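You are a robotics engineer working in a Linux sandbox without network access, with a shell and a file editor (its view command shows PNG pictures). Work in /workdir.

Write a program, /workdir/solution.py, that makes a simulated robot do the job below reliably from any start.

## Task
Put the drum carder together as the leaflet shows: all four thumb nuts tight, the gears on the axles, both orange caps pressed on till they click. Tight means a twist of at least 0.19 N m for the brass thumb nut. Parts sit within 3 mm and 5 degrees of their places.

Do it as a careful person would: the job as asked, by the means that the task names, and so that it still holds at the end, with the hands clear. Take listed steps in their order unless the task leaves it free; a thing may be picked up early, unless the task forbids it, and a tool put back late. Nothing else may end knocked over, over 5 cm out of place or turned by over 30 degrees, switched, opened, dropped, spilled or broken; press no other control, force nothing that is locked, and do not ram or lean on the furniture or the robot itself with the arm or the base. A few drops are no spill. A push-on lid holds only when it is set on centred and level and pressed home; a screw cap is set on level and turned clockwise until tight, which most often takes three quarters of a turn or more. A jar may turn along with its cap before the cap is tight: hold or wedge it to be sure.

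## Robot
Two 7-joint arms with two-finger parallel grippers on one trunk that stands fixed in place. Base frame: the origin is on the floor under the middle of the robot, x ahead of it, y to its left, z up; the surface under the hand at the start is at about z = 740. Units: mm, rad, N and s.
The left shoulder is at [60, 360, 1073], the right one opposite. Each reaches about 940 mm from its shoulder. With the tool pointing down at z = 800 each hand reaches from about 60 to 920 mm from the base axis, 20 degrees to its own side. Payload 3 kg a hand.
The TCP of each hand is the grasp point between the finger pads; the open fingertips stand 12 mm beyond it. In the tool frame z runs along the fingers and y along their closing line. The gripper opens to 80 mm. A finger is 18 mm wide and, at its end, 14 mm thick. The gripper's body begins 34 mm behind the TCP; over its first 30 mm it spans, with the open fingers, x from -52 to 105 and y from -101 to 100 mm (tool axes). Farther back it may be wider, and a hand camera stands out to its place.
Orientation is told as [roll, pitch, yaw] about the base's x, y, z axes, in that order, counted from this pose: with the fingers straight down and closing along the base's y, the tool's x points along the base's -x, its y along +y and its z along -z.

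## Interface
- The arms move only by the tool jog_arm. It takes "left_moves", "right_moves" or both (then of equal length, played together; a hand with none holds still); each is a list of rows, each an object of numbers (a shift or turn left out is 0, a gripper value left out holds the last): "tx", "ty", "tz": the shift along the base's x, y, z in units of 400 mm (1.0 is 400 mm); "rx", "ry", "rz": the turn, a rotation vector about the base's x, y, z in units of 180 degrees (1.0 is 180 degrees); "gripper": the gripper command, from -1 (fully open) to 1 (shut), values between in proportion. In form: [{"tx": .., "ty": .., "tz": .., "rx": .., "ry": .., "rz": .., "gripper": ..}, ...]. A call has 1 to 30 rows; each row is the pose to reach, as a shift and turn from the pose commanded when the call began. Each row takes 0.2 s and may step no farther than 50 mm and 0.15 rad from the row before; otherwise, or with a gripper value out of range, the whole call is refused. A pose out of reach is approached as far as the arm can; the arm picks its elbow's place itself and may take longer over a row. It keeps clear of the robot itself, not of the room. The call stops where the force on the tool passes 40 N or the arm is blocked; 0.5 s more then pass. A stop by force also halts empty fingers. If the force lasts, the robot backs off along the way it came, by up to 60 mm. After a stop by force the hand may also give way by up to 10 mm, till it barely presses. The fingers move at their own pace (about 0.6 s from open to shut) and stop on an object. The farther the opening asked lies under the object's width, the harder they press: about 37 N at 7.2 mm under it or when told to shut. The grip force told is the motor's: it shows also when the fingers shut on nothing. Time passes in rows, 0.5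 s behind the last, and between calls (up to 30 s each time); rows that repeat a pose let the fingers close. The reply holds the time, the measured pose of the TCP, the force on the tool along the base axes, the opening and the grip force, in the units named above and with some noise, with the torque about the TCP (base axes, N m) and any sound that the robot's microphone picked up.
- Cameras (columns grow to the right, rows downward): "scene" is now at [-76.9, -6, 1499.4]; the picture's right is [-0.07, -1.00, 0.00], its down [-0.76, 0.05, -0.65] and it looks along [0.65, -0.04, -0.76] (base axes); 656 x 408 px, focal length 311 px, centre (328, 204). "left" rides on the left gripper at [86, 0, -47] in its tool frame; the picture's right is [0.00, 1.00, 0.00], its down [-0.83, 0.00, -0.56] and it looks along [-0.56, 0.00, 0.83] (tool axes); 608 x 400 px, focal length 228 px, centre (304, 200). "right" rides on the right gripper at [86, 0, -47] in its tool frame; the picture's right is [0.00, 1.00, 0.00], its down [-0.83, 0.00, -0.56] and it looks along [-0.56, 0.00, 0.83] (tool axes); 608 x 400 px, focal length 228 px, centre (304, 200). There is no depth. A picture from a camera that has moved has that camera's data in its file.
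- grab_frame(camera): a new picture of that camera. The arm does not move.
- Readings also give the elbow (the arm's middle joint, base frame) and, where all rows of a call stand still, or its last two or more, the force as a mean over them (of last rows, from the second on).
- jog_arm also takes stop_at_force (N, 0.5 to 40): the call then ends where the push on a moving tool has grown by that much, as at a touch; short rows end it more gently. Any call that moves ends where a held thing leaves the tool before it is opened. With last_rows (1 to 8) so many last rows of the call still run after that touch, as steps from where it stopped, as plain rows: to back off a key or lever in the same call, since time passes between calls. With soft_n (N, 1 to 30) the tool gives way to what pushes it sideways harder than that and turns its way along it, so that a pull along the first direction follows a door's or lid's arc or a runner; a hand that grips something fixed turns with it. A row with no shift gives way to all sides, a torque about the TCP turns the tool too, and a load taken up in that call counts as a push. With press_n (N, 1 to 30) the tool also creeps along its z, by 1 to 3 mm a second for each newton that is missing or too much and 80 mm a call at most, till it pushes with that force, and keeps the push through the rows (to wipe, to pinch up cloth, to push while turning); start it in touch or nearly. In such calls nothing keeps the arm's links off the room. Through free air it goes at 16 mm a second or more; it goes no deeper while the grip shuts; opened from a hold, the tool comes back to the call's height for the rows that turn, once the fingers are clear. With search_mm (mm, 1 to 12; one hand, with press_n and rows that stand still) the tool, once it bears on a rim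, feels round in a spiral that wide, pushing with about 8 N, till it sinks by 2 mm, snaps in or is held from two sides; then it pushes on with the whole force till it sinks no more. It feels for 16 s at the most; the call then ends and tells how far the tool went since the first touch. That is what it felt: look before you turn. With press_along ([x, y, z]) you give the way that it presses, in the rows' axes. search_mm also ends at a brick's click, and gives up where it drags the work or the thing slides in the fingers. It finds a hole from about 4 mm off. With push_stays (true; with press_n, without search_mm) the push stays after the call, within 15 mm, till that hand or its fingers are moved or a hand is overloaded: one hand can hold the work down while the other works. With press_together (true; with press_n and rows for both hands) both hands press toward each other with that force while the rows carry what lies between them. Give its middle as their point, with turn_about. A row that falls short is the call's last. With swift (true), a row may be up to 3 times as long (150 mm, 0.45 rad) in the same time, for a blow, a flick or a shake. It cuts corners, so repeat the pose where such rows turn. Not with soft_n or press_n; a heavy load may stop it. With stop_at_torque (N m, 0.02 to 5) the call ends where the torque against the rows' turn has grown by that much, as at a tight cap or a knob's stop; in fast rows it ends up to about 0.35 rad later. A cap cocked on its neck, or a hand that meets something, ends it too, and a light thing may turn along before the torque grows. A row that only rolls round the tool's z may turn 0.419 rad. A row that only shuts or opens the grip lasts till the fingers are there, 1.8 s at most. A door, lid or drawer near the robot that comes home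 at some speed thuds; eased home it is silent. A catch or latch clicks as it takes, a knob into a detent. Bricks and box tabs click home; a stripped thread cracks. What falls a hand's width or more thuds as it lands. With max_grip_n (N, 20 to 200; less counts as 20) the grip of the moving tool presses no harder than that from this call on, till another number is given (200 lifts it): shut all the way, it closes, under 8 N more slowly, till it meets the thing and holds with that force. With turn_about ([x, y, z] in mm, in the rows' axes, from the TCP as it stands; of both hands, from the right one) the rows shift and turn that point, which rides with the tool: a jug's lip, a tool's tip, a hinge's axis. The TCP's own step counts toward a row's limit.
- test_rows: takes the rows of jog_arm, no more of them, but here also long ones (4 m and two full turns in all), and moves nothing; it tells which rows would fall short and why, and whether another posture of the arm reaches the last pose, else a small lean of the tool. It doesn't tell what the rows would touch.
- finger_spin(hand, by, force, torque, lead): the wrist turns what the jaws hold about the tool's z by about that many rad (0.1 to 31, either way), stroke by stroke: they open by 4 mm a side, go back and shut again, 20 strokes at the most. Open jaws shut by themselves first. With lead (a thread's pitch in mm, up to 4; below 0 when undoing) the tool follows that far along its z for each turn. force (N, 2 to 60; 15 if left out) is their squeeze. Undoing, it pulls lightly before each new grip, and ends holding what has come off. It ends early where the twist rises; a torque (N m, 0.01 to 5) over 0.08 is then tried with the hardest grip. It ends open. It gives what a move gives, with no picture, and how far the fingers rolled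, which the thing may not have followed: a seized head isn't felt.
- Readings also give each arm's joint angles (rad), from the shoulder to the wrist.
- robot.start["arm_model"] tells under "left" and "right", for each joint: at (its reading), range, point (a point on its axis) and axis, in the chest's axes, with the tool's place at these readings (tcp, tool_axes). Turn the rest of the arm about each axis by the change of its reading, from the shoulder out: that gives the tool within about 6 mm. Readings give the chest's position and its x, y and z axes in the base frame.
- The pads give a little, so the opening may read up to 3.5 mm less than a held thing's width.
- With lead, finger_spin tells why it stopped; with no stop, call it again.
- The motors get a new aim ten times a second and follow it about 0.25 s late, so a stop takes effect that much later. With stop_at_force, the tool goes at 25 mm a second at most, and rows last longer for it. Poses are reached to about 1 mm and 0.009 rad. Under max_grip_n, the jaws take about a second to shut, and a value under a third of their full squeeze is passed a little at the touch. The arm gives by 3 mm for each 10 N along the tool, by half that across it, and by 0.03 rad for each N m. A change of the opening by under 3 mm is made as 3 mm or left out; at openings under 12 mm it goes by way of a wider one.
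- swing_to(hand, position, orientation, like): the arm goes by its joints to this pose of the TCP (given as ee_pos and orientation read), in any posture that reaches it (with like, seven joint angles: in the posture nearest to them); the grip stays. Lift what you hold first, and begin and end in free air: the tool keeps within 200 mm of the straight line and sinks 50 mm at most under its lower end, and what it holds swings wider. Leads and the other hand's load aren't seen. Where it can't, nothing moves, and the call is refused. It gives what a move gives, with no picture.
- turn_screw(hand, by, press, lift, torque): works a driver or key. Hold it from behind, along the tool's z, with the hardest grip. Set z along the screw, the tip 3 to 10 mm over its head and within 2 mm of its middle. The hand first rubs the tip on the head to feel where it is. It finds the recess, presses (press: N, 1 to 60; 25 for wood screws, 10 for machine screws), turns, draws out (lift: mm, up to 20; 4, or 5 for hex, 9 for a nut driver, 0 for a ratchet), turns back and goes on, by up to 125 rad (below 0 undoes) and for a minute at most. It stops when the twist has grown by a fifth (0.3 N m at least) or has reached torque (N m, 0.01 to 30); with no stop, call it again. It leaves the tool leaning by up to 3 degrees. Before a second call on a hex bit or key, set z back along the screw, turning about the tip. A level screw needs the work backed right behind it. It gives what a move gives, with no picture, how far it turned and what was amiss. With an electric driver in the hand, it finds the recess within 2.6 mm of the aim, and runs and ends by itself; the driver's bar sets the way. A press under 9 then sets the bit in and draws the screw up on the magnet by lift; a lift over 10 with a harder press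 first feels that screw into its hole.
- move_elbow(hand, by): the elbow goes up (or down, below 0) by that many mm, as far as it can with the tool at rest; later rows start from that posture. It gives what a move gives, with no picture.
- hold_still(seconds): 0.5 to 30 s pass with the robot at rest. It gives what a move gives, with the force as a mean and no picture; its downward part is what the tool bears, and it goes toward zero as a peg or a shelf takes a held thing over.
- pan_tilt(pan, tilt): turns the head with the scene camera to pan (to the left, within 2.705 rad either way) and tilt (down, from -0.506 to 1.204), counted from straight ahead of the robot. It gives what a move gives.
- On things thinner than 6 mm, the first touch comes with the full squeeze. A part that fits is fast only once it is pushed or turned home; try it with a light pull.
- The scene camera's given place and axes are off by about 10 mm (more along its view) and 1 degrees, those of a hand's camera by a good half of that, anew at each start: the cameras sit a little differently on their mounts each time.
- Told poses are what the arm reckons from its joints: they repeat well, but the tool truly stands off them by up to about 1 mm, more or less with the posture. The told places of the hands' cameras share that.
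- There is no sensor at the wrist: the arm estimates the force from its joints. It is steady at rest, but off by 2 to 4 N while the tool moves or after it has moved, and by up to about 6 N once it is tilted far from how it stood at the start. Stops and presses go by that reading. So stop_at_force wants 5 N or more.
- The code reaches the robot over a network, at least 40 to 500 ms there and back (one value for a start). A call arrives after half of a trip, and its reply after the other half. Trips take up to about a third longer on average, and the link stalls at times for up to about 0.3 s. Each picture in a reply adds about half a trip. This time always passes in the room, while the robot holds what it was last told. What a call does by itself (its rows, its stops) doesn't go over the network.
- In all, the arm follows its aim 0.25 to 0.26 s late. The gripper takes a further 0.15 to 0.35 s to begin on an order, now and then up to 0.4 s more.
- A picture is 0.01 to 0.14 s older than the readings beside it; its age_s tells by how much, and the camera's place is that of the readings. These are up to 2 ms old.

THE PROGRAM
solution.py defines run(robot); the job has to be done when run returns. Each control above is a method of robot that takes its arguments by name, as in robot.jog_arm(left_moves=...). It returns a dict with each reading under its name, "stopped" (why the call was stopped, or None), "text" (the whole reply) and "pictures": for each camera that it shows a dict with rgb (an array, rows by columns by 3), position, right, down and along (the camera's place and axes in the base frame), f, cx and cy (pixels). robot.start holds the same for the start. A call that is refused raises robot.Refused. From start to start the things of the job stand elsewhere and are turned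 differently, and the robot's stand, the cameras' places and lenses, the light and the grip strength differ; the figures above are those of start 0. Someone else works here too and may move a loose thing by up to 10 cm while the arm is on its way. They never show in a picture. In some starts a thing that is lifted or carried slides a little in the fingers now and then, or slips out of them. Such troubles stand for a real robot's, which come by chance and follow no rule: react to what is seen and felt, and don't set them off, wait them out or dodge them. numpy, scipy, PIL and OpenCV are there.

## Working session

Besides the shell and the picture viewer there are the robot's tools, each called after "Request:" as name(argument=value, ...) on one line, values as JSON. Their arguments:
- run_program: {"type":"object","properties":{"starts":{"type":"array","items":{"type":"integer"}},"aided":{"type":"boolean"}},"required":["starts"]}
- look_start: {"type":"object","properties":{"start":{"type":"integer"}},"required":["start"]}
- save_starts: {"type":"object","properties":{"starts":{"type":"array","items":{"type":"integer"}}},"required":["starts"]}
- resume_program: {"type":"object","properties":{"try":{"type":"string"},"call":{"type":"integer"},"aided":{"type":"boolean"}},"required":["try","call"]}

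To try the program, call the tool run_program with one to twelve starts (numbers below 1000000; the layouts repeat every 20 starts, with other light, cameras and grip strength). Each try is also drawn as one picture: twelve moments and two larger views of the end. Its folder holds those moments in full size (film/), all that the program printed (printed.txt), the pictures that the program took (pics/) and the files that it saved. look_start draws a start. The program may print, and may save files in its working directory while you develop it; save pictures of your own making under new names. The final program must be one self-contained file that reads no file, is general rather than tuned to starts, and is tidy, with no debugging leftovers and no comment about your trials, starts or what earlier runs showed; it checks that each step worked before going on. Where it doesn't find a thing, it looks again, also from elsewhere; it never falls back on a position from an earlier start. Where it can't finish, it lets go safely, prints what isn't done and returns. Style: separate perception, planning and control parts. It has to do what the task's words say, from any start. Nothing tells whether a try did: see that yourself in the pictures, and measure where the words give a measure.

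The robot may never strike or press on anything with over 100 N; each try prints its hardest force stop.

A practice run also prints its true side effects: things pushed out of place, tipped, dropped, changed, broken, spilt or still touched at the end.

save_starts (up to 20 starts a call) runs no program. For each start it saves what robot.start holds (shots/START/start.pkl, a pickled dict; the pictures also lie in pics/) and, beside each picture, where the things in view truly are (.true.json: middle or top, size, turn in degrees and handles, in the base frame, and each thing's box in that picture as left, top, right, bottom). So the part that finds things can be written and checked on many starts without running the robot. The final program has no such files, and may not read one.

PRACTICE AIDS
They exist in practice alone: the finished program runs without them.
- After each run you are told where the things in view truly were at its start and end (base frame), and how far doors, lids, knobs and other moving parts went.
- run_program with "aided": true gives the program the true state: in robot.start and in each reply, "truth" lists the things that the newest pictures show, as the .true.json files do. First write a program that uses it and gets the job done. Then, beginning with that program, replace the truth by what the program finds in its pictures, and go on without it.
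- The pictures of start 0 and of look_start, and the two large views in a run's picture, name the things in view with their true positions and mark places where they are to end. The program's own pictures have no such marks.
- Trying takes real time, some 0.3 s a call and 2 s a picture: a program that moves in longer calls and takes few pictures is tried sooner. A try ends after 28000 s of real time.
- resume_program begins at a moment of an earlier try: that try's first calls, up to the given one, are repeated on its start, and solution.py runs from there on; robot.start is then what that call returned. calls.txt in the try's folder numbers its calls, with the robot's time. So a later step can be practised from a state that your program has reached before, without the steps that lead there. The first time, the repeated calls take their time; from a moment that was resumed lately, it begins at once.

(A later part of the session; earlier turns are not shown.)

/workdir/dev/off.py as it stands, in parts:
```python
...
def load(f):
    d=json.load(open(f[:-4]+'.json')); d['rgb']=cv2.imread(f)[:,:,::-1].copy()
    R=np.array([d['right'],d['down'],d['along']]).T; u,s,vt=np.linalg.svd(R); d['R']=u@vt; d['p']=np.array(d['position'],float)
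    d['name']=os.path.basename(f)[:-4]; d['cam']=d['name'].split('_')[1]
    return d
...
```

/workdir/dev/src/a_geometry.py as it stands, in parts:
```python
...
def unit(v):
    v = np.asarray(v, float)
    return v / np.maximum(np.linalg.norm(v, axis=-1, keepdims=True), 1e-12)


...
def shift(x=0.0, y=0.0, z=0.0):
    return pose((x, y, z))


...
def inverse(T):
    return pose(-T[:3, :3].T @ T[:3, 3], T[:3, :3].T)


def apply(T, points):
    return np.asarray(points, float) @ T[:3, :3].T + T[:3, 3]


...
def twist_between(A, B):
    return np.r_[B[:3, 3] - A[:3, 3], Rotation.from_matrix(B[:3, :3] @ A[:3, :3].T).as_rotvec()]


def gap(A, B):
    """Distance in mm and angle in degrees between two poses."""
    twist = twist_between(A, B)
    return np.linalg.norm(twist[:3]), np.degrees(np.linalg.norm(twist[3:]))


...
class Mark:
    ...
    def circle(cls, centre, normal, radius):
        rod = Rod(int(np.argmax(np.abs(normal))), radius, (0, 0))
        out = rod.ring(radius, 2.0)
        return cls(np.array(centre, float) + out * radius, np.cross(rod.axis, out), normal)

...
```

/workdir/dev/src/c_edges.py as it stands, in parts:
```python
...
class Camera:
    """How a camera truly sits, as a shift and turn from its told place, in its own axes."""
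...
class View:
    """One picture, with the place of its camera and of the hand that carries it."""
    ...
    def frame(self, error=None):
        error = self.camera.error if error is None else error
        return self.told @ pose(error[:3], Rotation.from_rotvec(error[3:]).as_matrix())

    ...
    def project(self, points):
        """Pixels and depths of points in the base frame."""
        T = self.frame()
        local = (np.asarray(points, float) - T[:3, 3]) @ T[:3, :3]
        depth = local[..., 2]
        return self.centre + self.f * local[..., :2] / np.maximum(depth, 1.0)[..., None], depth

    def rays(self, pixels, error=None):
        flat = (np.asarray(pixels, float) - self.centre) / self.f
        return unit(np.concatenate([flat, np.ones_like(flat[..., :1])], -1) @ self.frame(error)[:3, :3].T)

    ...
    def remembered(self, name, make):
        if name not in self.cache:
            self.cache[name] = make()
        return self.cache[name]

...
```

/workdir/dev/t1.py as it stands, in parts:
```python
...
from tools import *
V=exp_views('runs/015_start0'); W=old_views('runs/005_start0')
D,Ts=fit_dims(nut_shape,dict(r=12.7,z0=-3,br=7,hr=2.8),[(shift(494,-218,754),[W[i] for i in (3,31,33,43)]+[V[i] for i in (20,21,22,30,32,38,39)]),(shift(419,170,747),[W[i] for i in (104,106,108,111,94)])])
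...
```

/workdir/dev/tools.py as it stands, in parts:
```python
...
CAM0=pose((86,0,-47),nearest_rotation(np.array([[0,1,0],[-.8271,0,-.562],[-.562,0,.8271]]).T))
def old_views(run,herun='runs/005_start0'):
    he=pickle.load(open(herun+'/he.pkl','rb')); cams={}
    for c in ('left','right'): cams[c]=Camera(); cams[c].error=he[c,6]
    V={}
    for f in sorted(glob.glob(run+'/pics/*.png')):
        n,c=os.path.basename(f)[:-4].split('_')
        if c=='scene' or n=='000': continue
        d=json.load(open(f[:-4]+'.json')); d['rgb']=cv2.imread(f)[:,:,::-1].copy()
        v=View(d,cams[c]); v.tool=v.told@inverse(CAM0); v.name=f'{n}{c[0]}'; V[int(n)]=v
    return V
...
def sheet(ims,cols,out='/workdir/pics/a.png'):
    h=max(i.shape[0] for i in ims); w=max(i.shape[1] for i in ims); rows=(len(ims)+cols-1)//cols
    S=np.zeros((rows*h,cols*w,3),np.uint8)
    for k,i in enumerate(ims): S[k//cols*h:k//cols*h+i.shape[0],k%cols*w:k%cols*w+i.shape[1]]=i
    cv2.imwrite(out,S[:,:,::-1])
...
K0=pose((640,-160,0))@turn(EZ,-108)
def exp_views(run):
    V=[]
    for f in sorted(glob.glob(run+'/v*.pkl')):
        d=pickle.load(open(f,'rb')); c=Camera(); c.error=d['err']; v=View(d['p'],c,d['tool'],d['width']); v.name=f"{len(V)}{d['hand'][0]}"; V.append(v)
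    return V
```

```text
truly, at the end (base frame, mm): carder side wall middle [677.0, 232.0, 781.0], turned -18.0 degrees; green bearing rail middle [648.0, 145.0, 761.0], turned -18.0 degrees; carder side wall middle [662.0, 188.0, 781.0], turned -18.0 degrees; green bearing rail middle [636.0, 107.0, 761.0], turned -18.0 degrees; carder feed chute middle [373.0, 223.0, 766.0], turned -96.0 degrees; large carding drum middle [539.0, -249.0, 797.0], turned -108.0 degrees; small carding drum middle [355.0, -220.0, 777.0], turned -108.0 degrees; packer brush bar middle [450.0, 152.0, 759.0], turned -108.0 degrees; red drum guard middle [467.0, 204.0, 759.0], turned -108.0 degrees; large white gear middle [390.0, -31.0, 799.0], turned -108.0 degrees; black crank gear middle [345.0, -122.0, 787.0], turned -108.0 degrees; brass thumb nut middle [418.0, -112.0, 754.0], turned -13.0 degrees; brass thumb nut middle [350.0, 147.0, 747.0], turned -99.0 degrees; brass thumb nut middle [344.0, 67.0, 754.0], turned -167.0 degrees; brass thumb nut middle [369.0, 57.0, 754.0], turned 1.0 degrees; orange axle cap middle [549.0, 218.0, 755.0], turned -108.0 degrees
left 2.0 [0.57 0.11] [342.98   1.02  -0.56] [-0.272, -0.524, -0.274, 2.628, -0.159, 1.026, -0.429] None
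right 4.4 [0.54 0.32] [ 3.3795e+02  1.2200e+00 -1.6000e-01] [0.087, -0.386, -0.113, 2.648, -0.108, 1.22, -0.133] None
right 6.7 [0.81 0.33] [433.65   1.05  -0.72] [0.243, -0.049, -0.045, 2.323, -0.225, 1.056, -0.726] None
right 9.4 [0.54 0.18] [492.04   0.84  -1.73] [0.316, 0.152, 0.077, 2.112, -0.239, 0.836, -1.721] None
right 11.5 [0.37 0.31] [461.42   0.86  -2.46] [0.363, 0.056, 0.237, 2.224, -0.016, 0.867, -2.447] None
right 14.6 [0.33 0.34] [542.5    1.1   -0.67] [0.618, 0.276, 0.229, 1.904, -0.201, 1.11, -0.621] None
right 17.5 [0.75 0.05] [371.81   0.82   0.49] [0.565, -0.216, 0.187, 2.538, 0.056, 0.819, 0.449] None
right 20.2 [0.14 0.14] [435.14   0.99   1.04] [0.384, -0.03, 0.033, 2.321, 0.405, 0.988, 1.044] None
right 23.1 [0.24 0.31] [ 4.9899e+02  1.5400e+00 -1.0000e-02] [0.321, 0.138, 0.012, 2.079, -0.009, 1.541, -0.012] None
right 25.6 [10.29  2.32] [343.06   1.02  -0.56] [-0.023, -0.571, -0.483, 2.634, -0.318, 1.052, -0.309] None
left 27.4 [0.54 0.37] [ 3.3805e+02  1.2200e+00 -1.6000e-01] [-0.051, -0.38, 0.03, 2.648, -0.066, 1.218, -0.169] None
left 29.7 [1.28 0.18] [433.84   1.05  -0.72] [0.096, -0.049, 0.098, 2.325, -0.22, 1.052, -0.728] None
left 32.4 [0.71 0.14] [492.28   0.84  -1.73] [0.185, 0.155, 0.213, 2.108, -0.272, 0.845, -1.695] None
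left 34.5 [0.87 0.23] [461.73   0.86  -2.46] [0.229, 0.058, 0.372, 2.227, -0.03, 0.859, -2.435] None
left 37.6 [0.73 0.14] [542.88   1.1   -0.67] [0.511, 0.286, 0.344, 1.901, -0.236, 1.119, -0.602] None
left 41.2 [0.73 0.21] [372.17   0.82   0.49] [0.463, -0.22, 0.295, 2.534, 0.087, 0.819, 0.428] None
left 43.9 [0.37 0.25] [435.37   0.99   1.04] [0.279, -0.028, 0.14, 2.318, 0.405, 0.993, 1.042] None
left 46.8 [0.5  0.28] [ 4.9923e+02  1.5400e+00 -1.0000e-02] [0.225, 0.133, 0.113, 2.082, -0.017, 1.538, -0.003] None
1798135400.0197794

start 113: the program ran to its end; ended at 47 s after 34 calls; force stops 1, the hardest at 40 N; side effects: none; picture: runs/022_start113/film.png
truly, at the start (base frame, mm): carder side wall middle [777.0, 232.0, 781.0], turned -18.0 degrees; green bearing rail middle [748.0, 146.0, 761.0], turned -18.0 degrees; carder side wall middle [762.0, 188.0, 781.0], turned -18.0 degrees; green bearing rail middle [736.0, 108.0, 761.0], turned -18.0 degrees; carder feed chute middle [472.0, 290.0, 757.0], turned 159.0 degrees; large carding drum middle [639.0, -249.0, 797.0], turned -108.0 degrees; small carding drum middle [455.0, -220.0, 777.0], turned -108.0 degrees; packer brush bar middle [550.0, 152.0, 759.0], turned -108.0 degrees; red drum guard middle [566.0, 204.0, 759.0], turned -108.0 degrees; large white gear middle [490.0, -31.0, 799.0], turned -108.0 degrees; black crank gear middle [445.0, -122.0, 787.0], turned -108.0 degrees; brass thumb nut middle [536.0, 270.0, 754.0], turned -95.0 degrees; brass thumb nut middle [449.0, 88.0, 754.0], turned -166.0 degrees; brass thumb nut middle [556.0, -55.0, 754.0], turned -34.0 degrees; brass thumb nut middle [489.0, 209.0, 754.0], turned 157.0 degrees; orange axle cap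 middle [649.0, 218.0, 755.0], turned -108.0 degrees
truly, at the end (base frame, mm): carder side wall middle [777.0, 232.0, 781.0], turned -18.0 degrees; green bearing rail middle [748.0, 146.0, 761.0], turned -18.0 degrees; carder side wall middle [762.0, 188.0, 781.0], turned -18.0 degrees; green bearing rail middle [736.0, 108.0, 761.0], turned -18.0 degrees; carder feed chute middle [472.0, 290.0, 757.0], turned 159.0 degrees; large carding drum middle [639.0, -249.0, 797.0], turned -108.0 degrees; small carding drum middle [455.0, -220.0, 777.0], turned -108.0 degrees; packer brush bar middle [550.0, 152.0, 759.0], turned -108.0 degrees; red drum guard middle [566.0, 204.0, 759.0], turned -108.0 degrees; large white gear middle [490.0, -31.0, 799.0], turned -108.0 degrees; black crank gear middle [445.0, -122.0, 787.0], turned -108.0 degrees; brass thumb nut middle [536.0, 270.0, 754.0], turned -95.0 degrees; brass thumb nut middle [449.0, 88.0, 754.0], turned -166.0 degrees; brass thumb nut middle [556.0, -55.0, 754.0], turned -34.0 degrees; brass thumb nut middle [489.0, 209.0, 754.0], turned 157.0 degrees; orange axle cap middle [649.0, 218.0, 755.0], turned -108.0 degrees
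left 2.4 [1.06 0.16] [343.1    1.02  -0.56] [-0.234, -0.529, -0.312, 2.63, -0.18, 1.026, -0.41] None
right 5.0 [1.04 0.31] [ 3.3775e+02  1.2200e+00 -1.6000e-01] [0.051, -0.379, -0.079, 2.646, -0.098, 1.222, -0.145] None
right 7.3 [0.54 0.28] [433.48   1.05  -0.72] [0.204, -0.049, -0.009, 2.325, -0.23, 1.052, -0.716] None
right 10.0 [0.66 0.14] [491.9    0.84  -1.73] [0.283, 0.154, 0.11, 2.108, -0.25, 0.845, -1.712] None
right 12.2 [0.62 0.19] [461.33   0.86  -2.45] [0.33, 0.054, 0.271, 2.227, -0.021, 0.864, -2.442] None
right 15.2 [0.62 0.18] [542.47   1.1   -0.67] [0.588, 0.276, 0.26, 1.906, -0.206, 1.108, -0.625] None
right 18.1 [0.91 0.35] [371.77   0.82   0.49] [0.538, -0.22, 0.216, 2.541, 0.065, 0.812, 0.447] None
right 20.9 [0.87 0.29] [434.99   0.99   1.04] [0.354, -0.028, 0.059, 2.321, 0.41, 0.991, 1.038] None
right 23.8 [0.64 0.26] [ 4.9884e+02  1.5400e+00 -1.0000e-02] [0.295, 0.131, 0.037, 2.086, -0.01, 1.534, -0.012] None
right 26.3 [10.9   1.15] [342.84   1.02  -0.56] [-0.056, -0.557, -0.45, 2.621, -0.271, 1.065, -0.316] stopped in row 9 (right hand): the force on the tool passed its limit at 40 N (the readings are from after the stop); the commanded pose is now the measured one
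left 28.1 [1.18 0.16] [ 3.3809e+02  1.2200e+00 -1.6000e-01] [-0.012, -0.38, -0.012, 2.648, -0.073, 1.22, -0.159] None
left 30.8 [1.19 0.21] [433.82   1.05  -0.72] [0.138, -0.049, 0.059, 2.327, -0.225, 1.052, -0.721] None
left 33.5 [0.86 0.12] [492.22   0.84  -1.73] [0.22, 0.155, 0.176, 2.108, -0.26, 0.843, -1.707] None
left 35.6 [1.3  0.13] [461.64   0.86  -2.46] [0.267, 0.058, 0.335, 2.225, -0.024, 0.86, -2.435] None
left 38.7 [0.81 0.19] [542.75   1.1   -0.67] [0.541, 0.283, 0.312, 1.902, -0.223, 1.114, -0.609] None
left 41.6 [0.3  0.23] [372.06   0.82   0.49] [0.49, -0.22, 0.264, 2.536, 0.079, 0.817, 0.436] None
left 44.4 [0.89 0.31] [435.32   0.99   1.04] [0.309, -0.028, 0.108, 2.321, 0.41, 0.986, 1.042] None
left 47.3 [0.88 0.35] [ 4.992e+02  1.540e+00 -1.000e-02] [0.251, 0.131, 0.084, 2.089, -0.014, 1.531, -0.003] None
1798135428.209828

start 116: the program ran to its end; ended at 46 s after 34 calls; force stops 0; side effects: none; picture: runs/022_start116/film.png
truly, at the start (base frame, mm): carder side wall middle [677.0, 182.0, 781.0], turned -18.0 degrees; green bearing rail middle [648.0, 96.0, 761.0], turned -18.0 degrees; carder side wall middle [662.0, 138.0, 781.0], turned -18.0 degrees; green bearing rail middle [636.0, 58.0, 761.0], turned -18.0 degrees; carder feed chute middle [445.0, 229.0, 769.0], turned 169.0 degrees; large carding drum middle [539.0, -299.0, 797.0], turned -108.0 degrees; small carding drum middle [355.0, -270.0, 777.0], turned -108.0 degrees; packer brush bar middle [450.0, 102.0, 759.0], turned -108.0 degrees; red drum guard middle [466.0, 154.0, 759.0], turned -108.0 degrees; large white gear middle [390.0, -81.0, 799.0], turned -108.0 degrees; black crank gear middle [345.0, -172.0, 787.0], turned -108.0 degrees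; brass thumb nut middle [372.0, -1.0, 754.0], turned -164.0 degrees; brass thumb nut middle [438.0, -93.0, 754.0], turned -121.0 degrees; brass thumb nut middle [351.0, 66.0, 750.0], turned 99.0 degrees; brass thumb nut middle [415.0, -174.0, 754.0], turned -51.0 degrees; orange axle cap middle [549.0, 168.0, 755.0], turned -108.0 degrees
truly, at the end (base frame, mm): carder side wall middle [677.0, 182.0, 781.0], turned -18.0 degrees; green bearing rail middle [648.0, 96.0, 761.0], turned -18.0 degrees; carder side wall middle [662.0, 138.0, 781.0], turned -18.0 degrees; green bearing rail middle [636.0, 58.0, 761.0], turned -18.0 degrees; carder feed chute middle [445.0, 229.0, 769.0], turned 169.0 degrees; large carding drum middle [539.0, -299.0, 797.0], turned -108.0 degrees; small carding drum middle [355.0, -270.0, 777.0], turned -108.0 degrees; packer brush bar middle [450.0, 102.0, 759.0], turned -108.0 degrees; red drum guard middle [466.0, 154.0, 759.0], turned -108.0 degrees; large white gear middle [390.0, -81.0, 799.0], turned -108.0 degrees; black crank gear middle [345.0, -172.0, 787.0], turned -108.0 degrees; brass thumb nut middle [372.0, -1.0, 754.0], turned -164.0 degrees; brass thumb nut middle [438.0, -93.0, 754.0], turned -121.0 degrees; brass thumb nut middle [351.0, 66.0, 750.0], turned 99.0 degrees; brass thumb nut middle [415.0, -174.0, 754.0], turned -51.0 degrees; orange axle cap middle [549.0, 168.0, 755.0], turned -108.0 degrees
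left 2.6 [0.71 0.  ] [342.94   1.01  -0.56] [-0.236, -0.529, -0.309, 2.63, -0.18, 1.028, -0.412] None
right 4.4 [0.86 0.23] [ 3.3766e+02  1.2200e+00 -1.6000e-01] [0.016, -0.384, -0.042, 2.648, -0.086, 1.22, -0.148] None
right 6.7 [0.14 0.22] [433.45   1.05  -0.72] [0.169, -0.049, 0.028, 2.325, -0.229, 1.056, -0.717] None
right 9.4 [0.65 0.31] [491.9    0.84  -1.73] [0.251, 0.155, 0.145, 2.107, -0.255, 0.85, -1.705] None
right 11.6 [0.52 0.18] [461.31   0.86  -2.46] [0.297, 0.056, 0.304, 2.224, -0.019, 0.866, -2.442] None
right 14.7 [0.41 0.2 ] [542.45   1.1   -0.67] [0.565, 0.278, 0.286, 1.906, -0.22, 1.11, -0.614] None
right 17.6 [0.88 0.23] [371.71   0.82   0.49] [0.511, -0.222, 0.243, 2.539, 0.072, 0.817, 0.442] None
right 20.3 [0.99 0.13] [434.98   0.99   1.04] [0.33, -0.031, 0.087, 2.323, 0.408, 0.99, 1.04] None
right 23.2 [0.73 0.24] [ 4.9882e+02  1.5400e+00 -1.0000e-02] [0.271, 0.131, 0.063, 2.084, -0.012, 1.536, -0.009] None
right 25.7 [0.88 0.24] [342.68   1.01  -0.56] [-0.096, -0.559, -0.443, 2.627, -0.264, 1.04, -0.34] None
left 27.5 [0.46 0.24] [ 3.38e+02  1.22e+00 -1.60e-01] [-0.016, -0.377, -0.009, 2.646, -0.075, 1.22, -0.157] None
left 29.8 [0.37 0.17] [433.81   1.05  -0.72] [0.134, -0.052, 0.061, 2.327, -0.22, 1.051, -0.726] None
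left 32.5 [0.28 0.21] [492.26   0.84  -1.73] [0.218, 0.155, 0.178, 2.108, -0.26, 0.845, -1.71] None
left 34.7 [0.41 0.26] [461.65   0.86  -2.46] [0.265, 0.058, 0.337, 2.225, -0.03, 0.864, -2.433] None
left 37.8 [0.32 0.21] [542.75   1.1   -0.67] [0.538, 0.281, 0.316, 1.902, -0.222, 1.114, -0.613] None
left 40.7 [0.44 0.19] [372.02   0.82   0.49] [0.485, -0.22, 0.265, 2.534, 0.082, 0.822, 0.429] None
left 43.4 [0.14 0.24] [435.33   0.99   1.04] [0.305, -0.026, 0.112, 2.318, 0.407, 0.993, 1.042] None
left 46.3 [0.28 0.19] [ 4.9917e+02  1.5400e+00 -1.0000e-02] [0.248, 0.133, 0.087, 2.082, -0.019, 1.538, -0.002] None
1798135450.1837218

start 117: the program ran to its end; ended at 55 s after 34 calls; force stops 0; side effects: none; picture: runs/022_start117/film.png
truly, at the start (base frame, mm): carder side wall middle [777.0, 182.0, 781.0], turned -18.0 degrees; green bearing rail middle [748.0, 95.0, 761.0], turned -18.0 degrees; carder side wall middle [762.0, 138.0, 781.0], turned -18.0 degrees; green bearing rail middle [736.0, 57.0, 761.0], turned -18.0 degrees; carder feed chute middle [473.0, 241.0, 762.0], turned 102.0 degrees; large carding drum middle [639.0, -299.0, 797.0], turned -108.0 degrees; small carding drum middle [455.0, -270.0, 777.0], turned -108.0 degrees; packer brush bar middle [550.0, 102.0, 759.0], turned -108.0 degrees; red drum guard middle [567.0, 154.0, 759.0], turned -108.0 degrees; large white gear middle [490.0, -81.0, 799.0], turned -108.0 degrees; black crank gear middle [445.0, -172.0, 787.0], turned -108.0 degrees; brass thumb nut middle [480.0, 37.0, 754.0], turned -157.0 degrees; brass thumb nut middle [446.0, 53.0, 750.0], turned 60.0 degrees; brass thumb nut middle [500.0, -186.0, 754.0], turned 66.0 degrees; brass thumb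 nut middle [538.0, -12.0, 754.0], turned 29.0 degrees; orange axle cap middle [649.0, 168.0, 755.0], turned -108.0 degrees
truly, at the end (base frame, mm): carder side wall middle [777.0, 182.0, 781.0], turned -18.0 degrees; green bearing rail middle [748.0, 95.0, 761.0], turned -18.0 degrees; carder side wall middle [762.0, 138.0, 781.0], turned -18.0 degrees; green bearing rail middle [736.0, 57.0, 761.0], turned -18.0 degrees; carder feed chute middle [473.0, 241.0, 762.0], turned 102.0 degrees; large carding drum middle [639.0, -299.0, 797.0], turned -108.0 degrees; small carding drum middle [455.0, -270.0, 777.0], turned -108.0 degrees; packer brush bar middle [550.0, 102.0, 759.0], turned -108.0 degrees; red drum guard middle [567.0, 154.0, 759.0], turned -108.0 degrees; large white gear middle [490.0, -81.0, 799.0], turned -108.0 degrees; black crank gear middle [445.0, -172.0, 787.0], turned -108.0 degrees; brass thumb nut middle [480.0, 37.0, 754.0], turned -157.0 degrees; brass thumb nut middle [446.0, 53.0, 750.0], turned 60.0 degrees; brass thumb nut middle [500.0, -186.0, 754.0], turned 66.0 degrees; brass thumb nut middle [538.0, -12.0, 754.0], turned 29.0 degrees; orange axle cap middle [649.0, 168.0, 755.0], turned -108.0 degrees
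left 2.7 [0.2  0.11] [343.     1.01  -0.56] [-0.202, -0.534, -0.34, 2.627, -0.199, 1.031, -0.396] None
right 4.6 [0.65 0.27] [ 3.3783e+02  1.2200e+00 -1.6000e-01] [0.037, -0.382, -0.063, 2.646, -0.091, 1.222, -0.145] None
right 7.4 [0.51 0.21] [433.62   1.05  -0.72] [0.19, -0.052, 0.007, 2.327, -0.23, 1.051, -0.716] None
right 10.6 [0.68 0.23] [492.07   0.84  -1.73] [0.269, 0.152, 0.127, 2.11, -0.251, 0.845, -1.709] None
right 13.2 [0.3  0.27] [461.49   0.86  -2.46] [0.314, 0.056, 0.286, 2.227, -0.019, 0.859, -2.442] None
right 16.8 [0.5  0.21] [542.63   1.1   -0.67] [0.579, 0.281, 0.272, 1.901, -0.215, 1.114, -0.618] None
right 20.2 [0.57 0.38] [371.9    0.82   0.49] [0.527, -0.22, 0.225, 2.539, 0.073, 0.819, 0.436] None
right 23.4 [0.67 0.42] [435.15   0.99   1.04] [0.344, -0.028, 0.072, 2.321, 0.408, 0.991, 1.045] None
right 26.8 [0.49 0.2 ] [ 4.9901e+02  1.5400e+00 -1.0000e-02] [0.284, 0.133, 0.049, 2.084, -0.012, 1.536, -0.01] None
right 29.9 [0.64 0.33] [342.78   1.01  -0.56] [-0.084, -0.557, -0.452, 2.621, -0.274, 1.049, -0.333] None
left 32.1 [0.61 0.16] [ 3.3797e+02  1.2200e+00 -1.6000e-01] [0.017, -0.38, -0.042, 2.646, -0.087, 1.223, -0.148] None
left 34.8 [0.64 0.22] [433.7    1.05  -0.72] [0.169, -0.049, 0.028, 2.325, -0.229, 1.052, -0.717] None
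left 38.0 [0.66 0.24] [492.1    0.84  -1.73] [0.25, 0.155, 0.147, 2.107, -0.253, 0.846, -1.714] None
left 40.6 [0.86 0.2 ] [461.49   0.86  -2.46] [0.297, 0.056, 0.305, 2.225, -0.024, 0.866, -2.438] None
left 44.2 [0.66 0.14] [542.6    1.1   -0.67] [0.564, 0.278, 0.288, 1.906, -0.218, 1.11, -0.613] None
left 47.6 [0.52 0.13] [371.89   0.82   0.49] [0.511, -0.216, 0.243, 2.534, 0.073, 0.82, 0.436] None
left 50.8 [0.6  0.13] [435.2    0.99   1.04] [0.33, -0.031, 0.087, 2.323, 0.408, 0.99, 1.042] None
left 54.2 [0.33 0.18] [ 4.9907e+02  1.5400e+00 -1.0000e-02] [0.271, 0.131, 0.065, 2.086, -0.014, 1.534, -0.009] None
1798135406.2539551

start 106: the program ran to its end; ended at 58 s after 34 calls; force stops 0; side effects: none; picture: runs/022_start106/film.png
truly, at the start (base frame, mm): carder side wall middle [777.0, 232.0, 781.0], turned -18.0 degrees; green bearing rail middle [748.0, 145.0, 761.0], turned -18.0 degrees; carder side wall middle [762.0, 188.0, 781.0], turned -18.0 degrees; green bearing rail middle [736.0, 107.0, 761.0], turned -18.0 degrees; carder feed chute middle [591.0, 277.0, 769.0], turned -108.0 degrees; large carding drum middle [639.0, -249.0, 797.0], turned -108.0 degrees; small carding drum middle [455.0, -220.0, 777.0], turned -108.0 degrees; packer brush bar middle [550.0, 152.0, 759.0], turned -108.0 degrees; red drum guard middle [567.0, 204.0, 759.0], turned -108.0 degrees; large white gear middle [490.0, -31.0, 799.0], turned -108.0 degrees; black crank gear middle [445.0, -122.0, 787.0], turned -108.0 degrees; brass thumb nut middle [463.0, 259.0, 747.0], turned -94.0 degrees; brass thumb nut middle [531.0, -100.0, 754.0], turned -107.0 degrees; brass thumb nut middle [471.0, 199.0, 747.0], turned -161.0 degrees;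 brass thumb nut middle [553.0, -29.0, 754.0], turned -58.0 degrees; orange axle cap middle [649.0, 218.0, 755.0], turned -108.0 degrees
truly, at the end (base frame, mm): carder side wall middle [777.0, 232.0, 781.0], turned -18.0 degrees; green bearing rail middle [748.0, 145.0, 761.0], turned -18.0 degrees; carder side wall middle [762.0, 188.0, 781.0], turned -18.0 degrees; green bearing rail middle [736.0, 107.0, 761.0], turned -18.0 degrees; carder feed chute middle [591.0, 277.0, 769.0], turned -108.0 degrees; large carding drum middle [639.0, -249.0, 797.0], turned -108.0 degrees; small carding drum middle [455.0, -220.0, 777.0], turned -108.0 degrees; packer brush bar middle [550.0, 152.0, 759.0], turned -108.0 degrees; red drum guard middle [567.0, 204.0, 759.0], turned -108.0 degrees; large white gear middle [490.0, -31.0, 799.0], turned -108.0 degrees; black crank gear middle [445.0, -122.0, 787.0], turned -108.0 degrees; brass thumb nut middle [463.0, 259.0, 747.0], turned -94.0 degrees; brass thumb nut middle [531.0, -100.0, 754.0], turned -107.0 degrees; brass thumb nut middle [471.0, 199.0, 747.0], turned -161.0 degrees; brass thumb nut middle [553.0, -29.0, 754.0], turned -58.0 degrees; orange axle cap middle [649.0, 218.0, 755.0], turned -108.0 degrees
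left 2.3 [0.36 0.11] [342.83   1.02  -0.56] [-0.234, -0.529, -0.311, 2.628, -0.18, 1.03, -0.412] None
right 5.0 [0.51 0.2 ] [ 3.3784e+02  1.2200e+00 -1.6000e-01] [0.072, -0.386, -0.096, 2.648, -0.105, 1.22, -0.131] None
right 7.8 [0.41 0.25] [433.55   1.05  -0.72] [0.227, -0.051, -0.03, 2.325, -0.232, 1.056, -0.717] None
right 11.2 [0.46 0.17] [491.94   0.84  -1.73] [0.304, 0.154, 0.091, 2.108, -0.246, 0.843, -1.717] None
right 13.9 [0.51 0.22] [461.33   0.86  -2.46] [0.349, 0.054, 0.251, 2.227, -0.014, 0.859, -2.445] None
right 17.6 [0.75 0.26] [542.42   1.1   -0.67] [0.607, 0.276, 0.241, 1.906, -0.208, 1.11, -0.62] None
right 21.1 [0.36 0.21] [371.72   0.82   0.49] [0.553, -0.216, 0.201, 2.536, 0.054, 0.82, 0.449] None
right 24.4 [0.22 0.19] [435.04   0.99   1.04] [0.374, -0.03, 0.045, 2.323, 0.403, 0.986, 1.045] None
right 27.9 [0.42 0.17] [ 4.989e+02  1.540e+00 -1.000e-02] [0.311, 0.133, 0.023, 2.084, -0.012, 1.536, -0.012] None
right 31.0 [10.53  2.23] [342.95   1.02  -0.56] [-0.047, -0.572, -0.463, 2.641, -0.307, 1.045, -0.318] None
left 33.1 [0.81 0.17] [ 3.3788e+02  1.2200e+00 -1.6000e-01] [-0.014, -0.382, -0.009, 2.649, -0.077, 1.215, -0.155] None
left 36.0 [0.91 0.24] [433.69   1.05  -0.72] [0.138, -0.047, 0.059, 2.323, -0.223, 1.056, -0.719] None
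left 39.3 [0.14 0.14] [492.15   0.84  -1.73] [0.22, 0.154, 0.176, 2.11, -0.264, 0.843, -1.703] None
left 42.8 [0.63 0.27] [461.6    0.86  -2.46] [0.267, 0.058, 0.337, 2.225, -0.024, 0.86, -2.435] None
left 46.5 [0.54 0.32] [542.77   1.1   -0.67] [0.543, 0.281, 0.312, 1.904, -0.227, 1.112, -0.609] None
left 50.0 [0.32 0.34] [372.04   0.82   0.49] [0.49, -0.216, 0.264, 2.531, 0.08, 0.826, 0.435] None
left 53.4 [0.62 0.27] [435.23   0.99   1.04] [0.309, -0.026, 0.11, 2.316, 0.405, 0.995, 1.047] None
left 56.9 [0.33 0.15] [ 4.9906e+02  1.5400e+00 -1.0000e-02] [0.251, 0.134, 0.086, 2.082, -0.017, 1.538, -0.005] None
1798135453.9869552
```

```bash
cd /workdir; tail -qn1 runs/0[23]*_start1[01]?/printed.txt; cat runs/*_start102/printed.txt | cut -c1-170
```

```text
1798135406.2764335
1798135402.7419982
1798135429.641611
1798135453.9869552
1798135434.4941697
1798135427.7811763
1798135400.0197794
1798135428.209828
1798135450.1837218
1798135406.2539551
left 2.5 [0.61 0.13] [343.01   1.02  -0.56] [-0.213, -0.534, -0.33, 2.628, -0.192, 1.03, -0.401] None
right 4.6 [0.64 0.29] [ 3.3772e+02  1.2200e+00 -1.6000e-01] [0.059, -0.38, -0.086, 2.646, -0.099, 1.223, -0.136] None
right 7.2 [0.64 0.26] [433.45   1.05  -0.72] [0.215, -0.049, -0.017, 2.323, -0.229, 1.058, -0.714] None
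right 10.2 [0.37 0.3 ] [491.85   0.84  -1.73] [0.291, 0.154, 0.103, 2.108, -0.244, 0.848, -1.717] None
right 12.6 [0.54 0.31] [461.29   0.86  -2.46] [0.339, 0.056, 0.262, 2.225, -0.026, 0.864, -2.436] None
right 16.0 [0.52 0.34] [542.44   1.1   -0.67] [0.595, 0.274, 0.251, 1.908, -0.202, 1.108, -0.62] None
right 19.2 [0.22 0.32] [371.72   0.82   0.49] [0.545, -0.218, 0.208, 2.536, 0.063, 0.82, 0.449] None
right 22.3 [0.3  0.16] [434.96   0.99   1.04] [0.365, -0.028, 0.054, 2.321, 0.403, 0.99, 1.042] None
right 25.5 [0.93 0.33] [ 4.9885e+02  1.5400e+00 -1.0000e-02] [0.302, 0.133, 0.03, 2.082, -0.007, 1.539, -0.01] None
right 29.1 [0.71 0.31] [342.77   1.02  -0.56] [-0.061, -0.562, -0.471, 2.62, -0.283, 1.051, -0.328] None
left 31.0 [0.68 0.26] [ 3.3801e+02  1.2200e+00 -1.6000e-01] [0.007, -0.382, -0.03, 2.648, -0.084, 1.218, -0.152] None
left 33.6 [0.79 0.3 ] [433.79   1.05  -0.72] [0.159, -0.047, 0.04, 2.323, -0.227, 1.056, -0.719] None
left 36.6 [0.81 0.14] [492.22   0.84  -1.73] [0.241, 0.155, 0.157, 2.107, -0.258, 0.846, -1.705] None
left 39.0 [0.42 0.16] [461.63   0.86  -2.46] [0.284, 0.058, 0.314, 2.225, -0.021, 0.864, -2.442] None
left 42.5 [0.3  0.14] [542.74   1.1   -0.67] [0.555, 0.281, 0.297, 1.901, -0.218, 1.115, -0.614] None
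left 45.7 [0.75 0.19] [372.03   0.82   0.49] [0.503, -0.216, 0.25, 2.534, 0.075, 0.82, 0.431] None
left 48.7 [0.62 0.26] [435.3    0.99   1.04] [0.321, -0.03, 0.096, 2.321, 0.408, 0.986, 1.038] None
left 51.9 [0.52 0.15] [ 4.9913e+02  1.5400e+00 -1.0000e-02] [0.264, 0.134, 0.072, 2.082, -0.017, 1.536, -0.005] None
1798135406.2764335
```

```bash
cd /workdir; cat > dev/src/d_calibration.py <<'E'


# =====================================================================================
# Perception: how a hand's camera sits, from points that several pictures share
# =====================================================================================

def features(view):
    def make():
        grey = cv2.GaussianBlur(cv2.cvtColor(view.rgb, cv2.COLOR_RGB2GRAY).astype(np.float32), (0, 0), 0.4)
        grey = np.clip(150 * (grey / np.median(grey)) ** 0.7, 0, 255).astype(np.uint8)
        detector = cv2.SIFT_create(contrastThreshold=0.02, enable_precise_upscale=True)
        keys, descriptors = detector.detectAndCompute(grey, (~view.own_hand).astype(np.uint8))
        return np.array([key.pt for key in keys]), descriptors
    return view.remembered("features", make)


def shared_points(a, b):
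    (pixels_a, looks_a), (pixels_b, looks_b) = features(a), features(b)
    if min(len(pixels_a), len(pixels_b)) < 2:
        return np.zeros((0, 2)), np.zeros((0, 2))
    matches = [m for m, second in cv2.BFMatcher().knnMatch(looks_a, looks_b, k=2) if m.distance < 0.72 * second.distance]
    return pixels_a[[m.queryIdx for m in matches]], pixels_b[[m.trainIdx for m in matches]]


def ray_gaps(error, pairs):
    """For each pair of pictures, by how many pixels the rays to the shared points miss each other."""
    gaps = []
    for a, b, pixels_a, pixels_b in pairs:
        baseline = unit(b.frame(error)[:3, 3] - a.frame(error)[:3, 3])
        rays_b = b.rays(pixels_b, error)
        normal_a, normal_b = np.cross(baseline, a.rays(pixels_a, error)), np.cross(baseline, rays_b)
        gaps.append(a.f * (normal_a * rays_b).sum(1) / np.sqrt((normal_a ** 2 + normal_b ** 2).sum(1) + 1e-9))
    return gaps


def calibrate(camera, views):
    """Sets the camera's error. Returns how many shared points agree with it."""
    pairs = [(a, b, *shared_points(a, b)) for a, b in itertools.combinations(views, 2) if gap(a.told, b.told)[0] > 30]
    pairs = [pair for pair in pairs if len(pair[2]) >= 5]
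    usual = np.array([6, 6, 6, 0.015, 0.015, 0.015])
    error, count = np.zeros(6), 0
    for limit in (12, 4, 1.5) if pairs else ():
        agreeing = [(a, b, pixels_a[np.abs(off) < limit], pixels_b[np.abs(off) < limit])
                    for (a, b, pixels_a, pixels_b), off in zip(pairs, ray_gaps(error, pairs))]
        count = sum(len(pair[2]) for pair in agreeing)
        error = least_squares(lambda e: np.concatenate(ray_gaps(e, agreeing) + [0.3 * e / usual]),
                              error, loss="soft_l1", f_scale=0.3, x_scale=usual).x
    camera.error = error
    return count
E
cat >> dev/tools.py <<'E'
def survey(s,cal=True):
    run=glob.glob(f'/workdir/runs/022_start{s}')[0]; cams={c:Camera() for c in ('left','right')}; V=[]
    for f in sorted(glob.glob(run+'/pics/*.png')):
        n,c=os.path.basename(f)[:-4].split('_')
        if c=='scene' or n=='000': continue
        d=json.load(open(f[:-4]+'.json')); d['rgb']=cv2.imread(f)[:,:,::-1].copy()
        v=View(d,cams[c]); v.tool=v.told@inverse(CAM0); v.name=f'{s}:{len(V)}{c[0]}'; v.side=c; V.append(v)
    if cal:
        p=run+'/he2.pkl'
        if not os.path.exists(p):
            for c in cams: calibrate(cams[c],[v for v in V if v.side==c])
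            pickle.dump({c:cams[c].error for c in cams},open(p,'wb'))
        for c,e in pickle.load(open(p,'rb')).items(): cams[c].error=e
    return V
import re
def truths(s):
    blk=open('/workdir/truths.txt').read().split('== ')[1+s%20].splitlines()[1:]; out=[]
    for l in blk:
        m=re.match(r'\s*(.*?) \[(.*?)\] \[(.*?)\] (\S+) (\S+)',l)
        if m: out.append((m[1],np.array(eval(m[2])),float(m[4]),float(m[5])))
    return out
def kit(s):
    w=[p for n,p,_,_ in truths(s) if 'white' in n][0]; return shift(*np.round((w-[440,-131,799])/50)*50)@K0
STARTS=[102,104,105,106,108,109,110,113,116,117]
def tw(A,B):
    t=twist_between(A,B); return np.r_[t[:3],np.degrees(t[3:])]
E
cat > /tmp/t.py <<'E'
exec(open('/workdir/dev/tools.py').read())
import time
np.set_printoptions(precision=2)
for s in STARTS:
    V=survey(s,False)
    for c in ('right','left'):
        W=[v for v in V if v.side==c]; t=time.time(); n=calibrate(W[0].camera,W); e=W[0].camera.error.copy(); t=time.time()-t
        calibrate(W[0].camera,W[1:7]); e2=W[0].camera.error
        print(s,c,n,e*[1,1,1,1e3,1e3,1e3],(e2-e)*[1,1,1,1e3,1e3,1e3],round(t,1))
V=survey(104); sheet([cv2.resize(v.rgb[::-1,::-1],None,fx=.75,fy=.75,interpolation=cv2.INTER_AREA) for v in V],4)
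E
python3 /tmp/t.py
```

```text
102 right 341 [ 1.39 -0.19 -2.61  1.37 -1.62  8.46] [-0.07  1.69 -2.46  1.73  0.56 -1.91] 1.5
102 left 209 [ 0.76 -6.73  0.15 -4.59  4.06  1.01] [-3.69 -0.34  2.44  3.74  7.18 -4.25] 1.2
104 right 165 [-1.58  3.85 -0.65 -3.8  -1.88  0.68] [-0.81  2.08 -2.95  2.72  2.02 -0.11] 1.3
104 left 295 [  0.1    2.01   0.47   3.96 -11.35  -1.21] [ 0.03  0.25 -0.43 -0.01 -0.1   0.51] 1.0
105 right 267 [-4.34  8.63 11.37  0.95 -9.62 11.59] [ 0.14 -0.34  0.7  -0.32 -0.51  0.07] 1.1
105 left 291 [-0.62  1.43 -0.39 -6.88 12.57  2.71] [-0.1  -0.15  0.19 -0.11  0.33 -1.39] 0.8
106 right 193 [ 4.71 -3.74 -5.29 -2.44 -1.45 -1.74] [-0.01 -0.26  1.31  1.1   0.24  0.17] 0.8
106 left 277 [-4.95  2.23 -1.36 17.56  1.93 -8.44] [-0.05  0.62 -1.25  0.24  0.04  0.12] 0.9
108 right 308 [-0.91 -7.85  1.4  -2.54  4.53 -6.99] [ 0.04  1.17 -1.92  1.27  0.06 -0.27] 1.2
108 left 327 [ 5.48 -5.13  7.86  0.05 15.28  6.63] [-0.07 -0.48  1.25 -0.15  0.16  0.49] 1.0
109 right 294 [-2.11  3.08  0.51 -6.39  3.75 -2.69] [-0.   -0.05  0.65  0.38  0.24 -0.79] 1.1
109 left 388 [-0.08  6.88  1.9  -0.42 -6.52  0.34] [-0.36 -0.57  1.06 -0.36  0.73  0.05] 1.1
110 right 167 [-5.78 -7.23 11.6   4.    8.57 -9.95] [-0.    0.78 -2.23 -0.25 -0.78  2.58] 0.8
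110 left 249 [-3.32  5.19  4.88 -8.86 -3.24 -4.09] [-0.51  0.4  -0.73  0.41  0.98 -0.25] 0.8
113 right 259 [  2.63   0.91 -10.82  -2.93   8.12   7.34] [ 0.52 -1.57  4.35  0.25 -0.66 -0.51] 1.4
113 left 246 [ 0.86  2.23 -8.19 -1.31  4.88  3.46] [ 0.18  0.04 -0.36  0.08 -0.21 -0.61] 1.1
116 right 262 [ 5.02  0.36 -1.56  6.04 -7.42  2.8 ] [-0.47 -0.29  0.21 -0.42  1.19 -0.04] 1.5
116 left 350 [ 1.88 -5.57  2.86 -0.07 -0.99 -3.89] [-1.4   0.08  0.4   1.31  2.69 -0.72] 1.0
117 right 297 [-4.52  1.04 -3.07  5.62 -0.91 -8.03] [-0.08 -0.57  2.23  0.24  0.69 -1.75] 0.8
117 left 397 [ 1.48 -2.56 -6.64 -5.31  5.99 -5.67] [-0.15  0.9  -1.83  0.31  0.03  0.54] 1.2
```

View /workdir/pics/a.png

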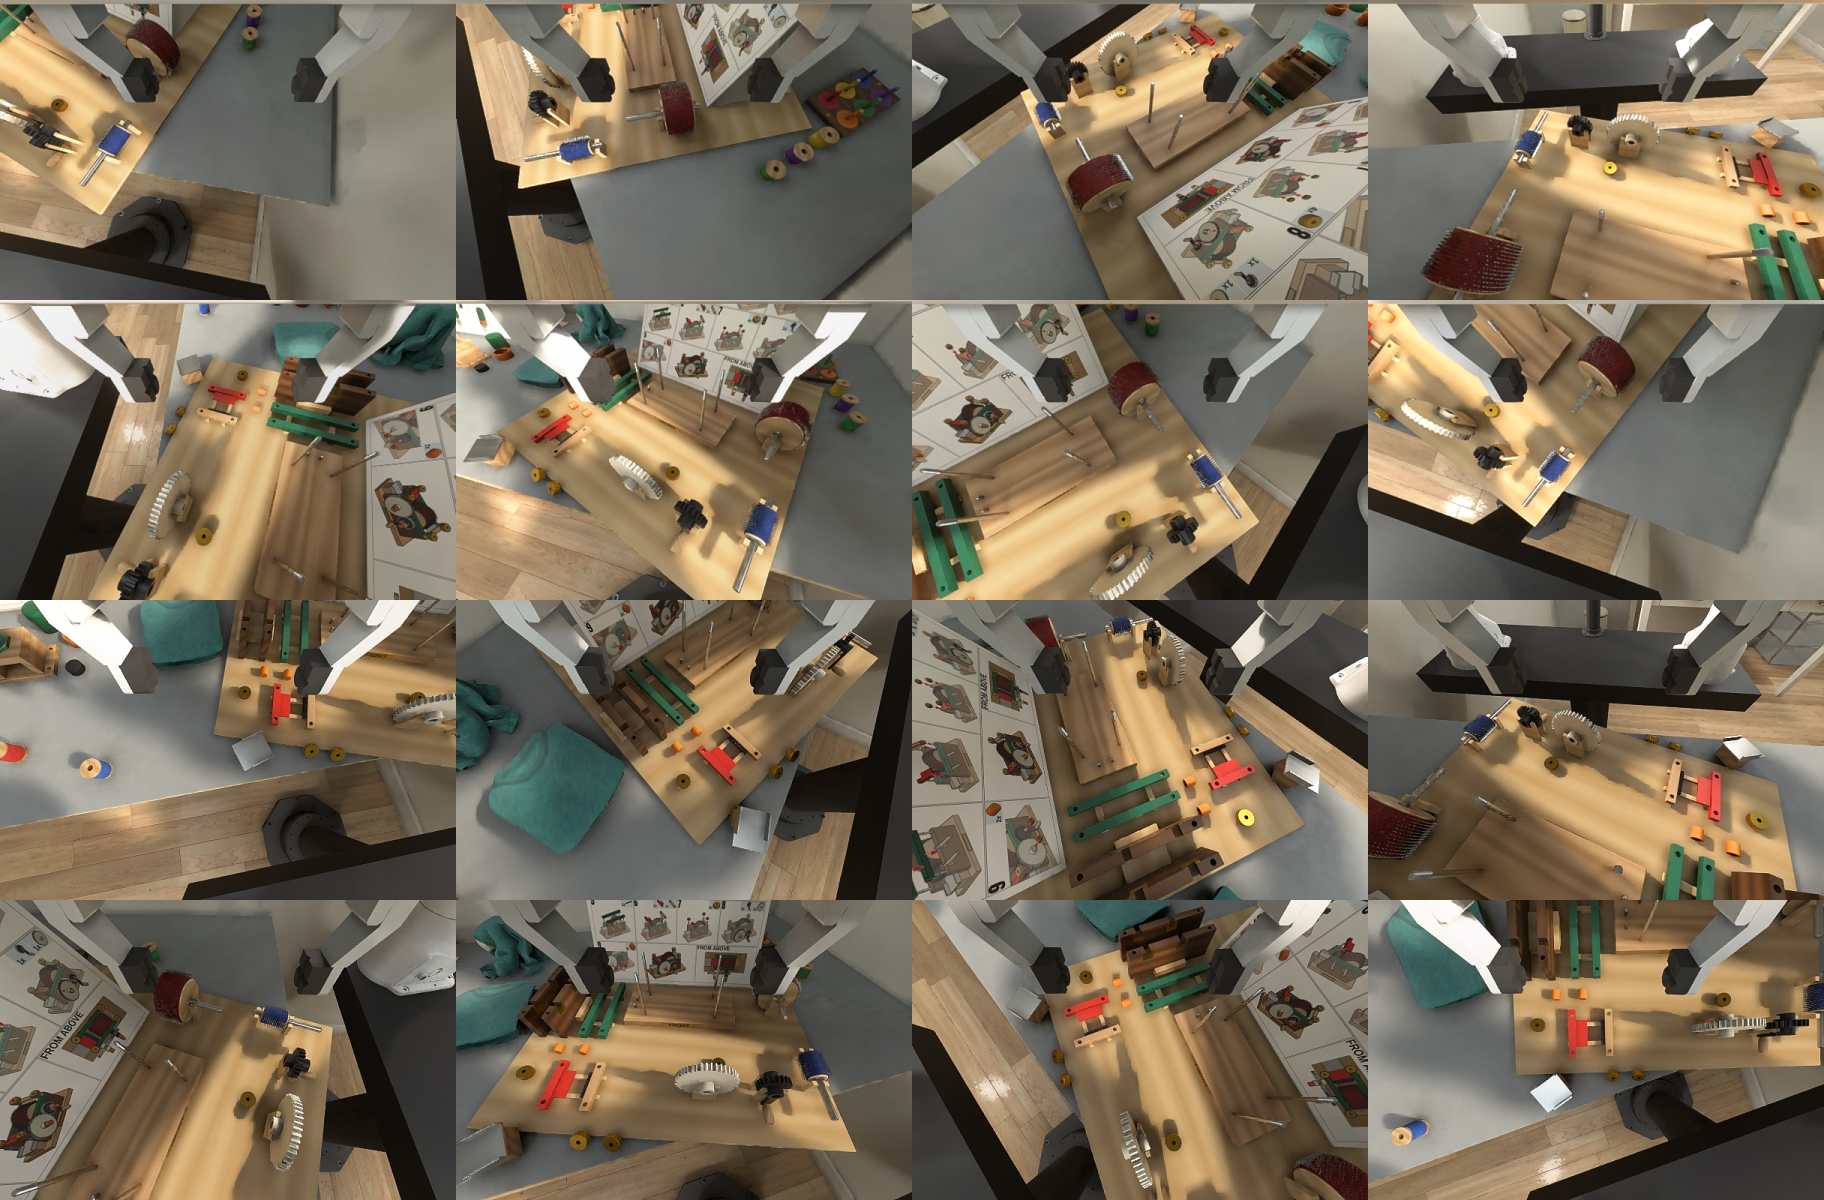

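```bash
cd /workdir; cat > /tmp/t.py <<'E'
exec(open('/workdir/dev/tools.py').read())
ims=[]
V=exp_views('runs/015_start0')+exp_views('runs/017_start0')
seen={}
for v in V:
    key=(v.name[-1],round(v.width/6))
    if key not in seen and v.width>28: seen[key]=v
for key,v in sorted(seen.items()): print(key,v.width,v.name)
def crop(v):
    p=v.project(apply(v.tool,[[0,v.width/2+7,0]]))[0][0].astype(int)
    im=v.rgb[p[1]-55:p[1]+55,p[0]-55:p[0]+55]; im=cv2.resize(im,None,fx=4,fy=4,interpolation=cv2.INTER_CUBIC); im=(255*(im/255.)**0.6).astype(np.uint8)
    w=v.width/2
    for q in itertools.product((-9,9),(w,w+14),(-6,12)):
        u=(v.project(apply(v.tool,[q]))[0][0]-(p-55)+.5)*4-.5; cv2.circle(im,tuple(np.round(u).astype(int)),2,(255,0,0) if q[0]>0 else (0,255,0),-1)
    cv2.putText(im,v.name+' %.1f'%v.width,(3,12),0,.45,(255,255,0),1); return im
ims=[crop(v) for k,v in sorted(seen.items()) if k[0]=='r'][:4]
V=old_views('runs/005_start0'); ims+=[crop(V[k]) for k in (3,8,55,65)]
sheet(ims,4)
E
python3 /tmp/t.py
```

```text
('l', 8) 49.6 13l
('l', 10) 61.7 18l
('l', 12) 69.4 10l
('r', 5) 32.2 0r
('r', 6) 34.1 10r
('r', 7) 40.0 23r
('r', 8) 49.9 33r
('r', 9) 52.1 28r
('r', 10) 62.0 20r
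('r', 11) 63.9 38r
('r', 12) 74.1 30r
```

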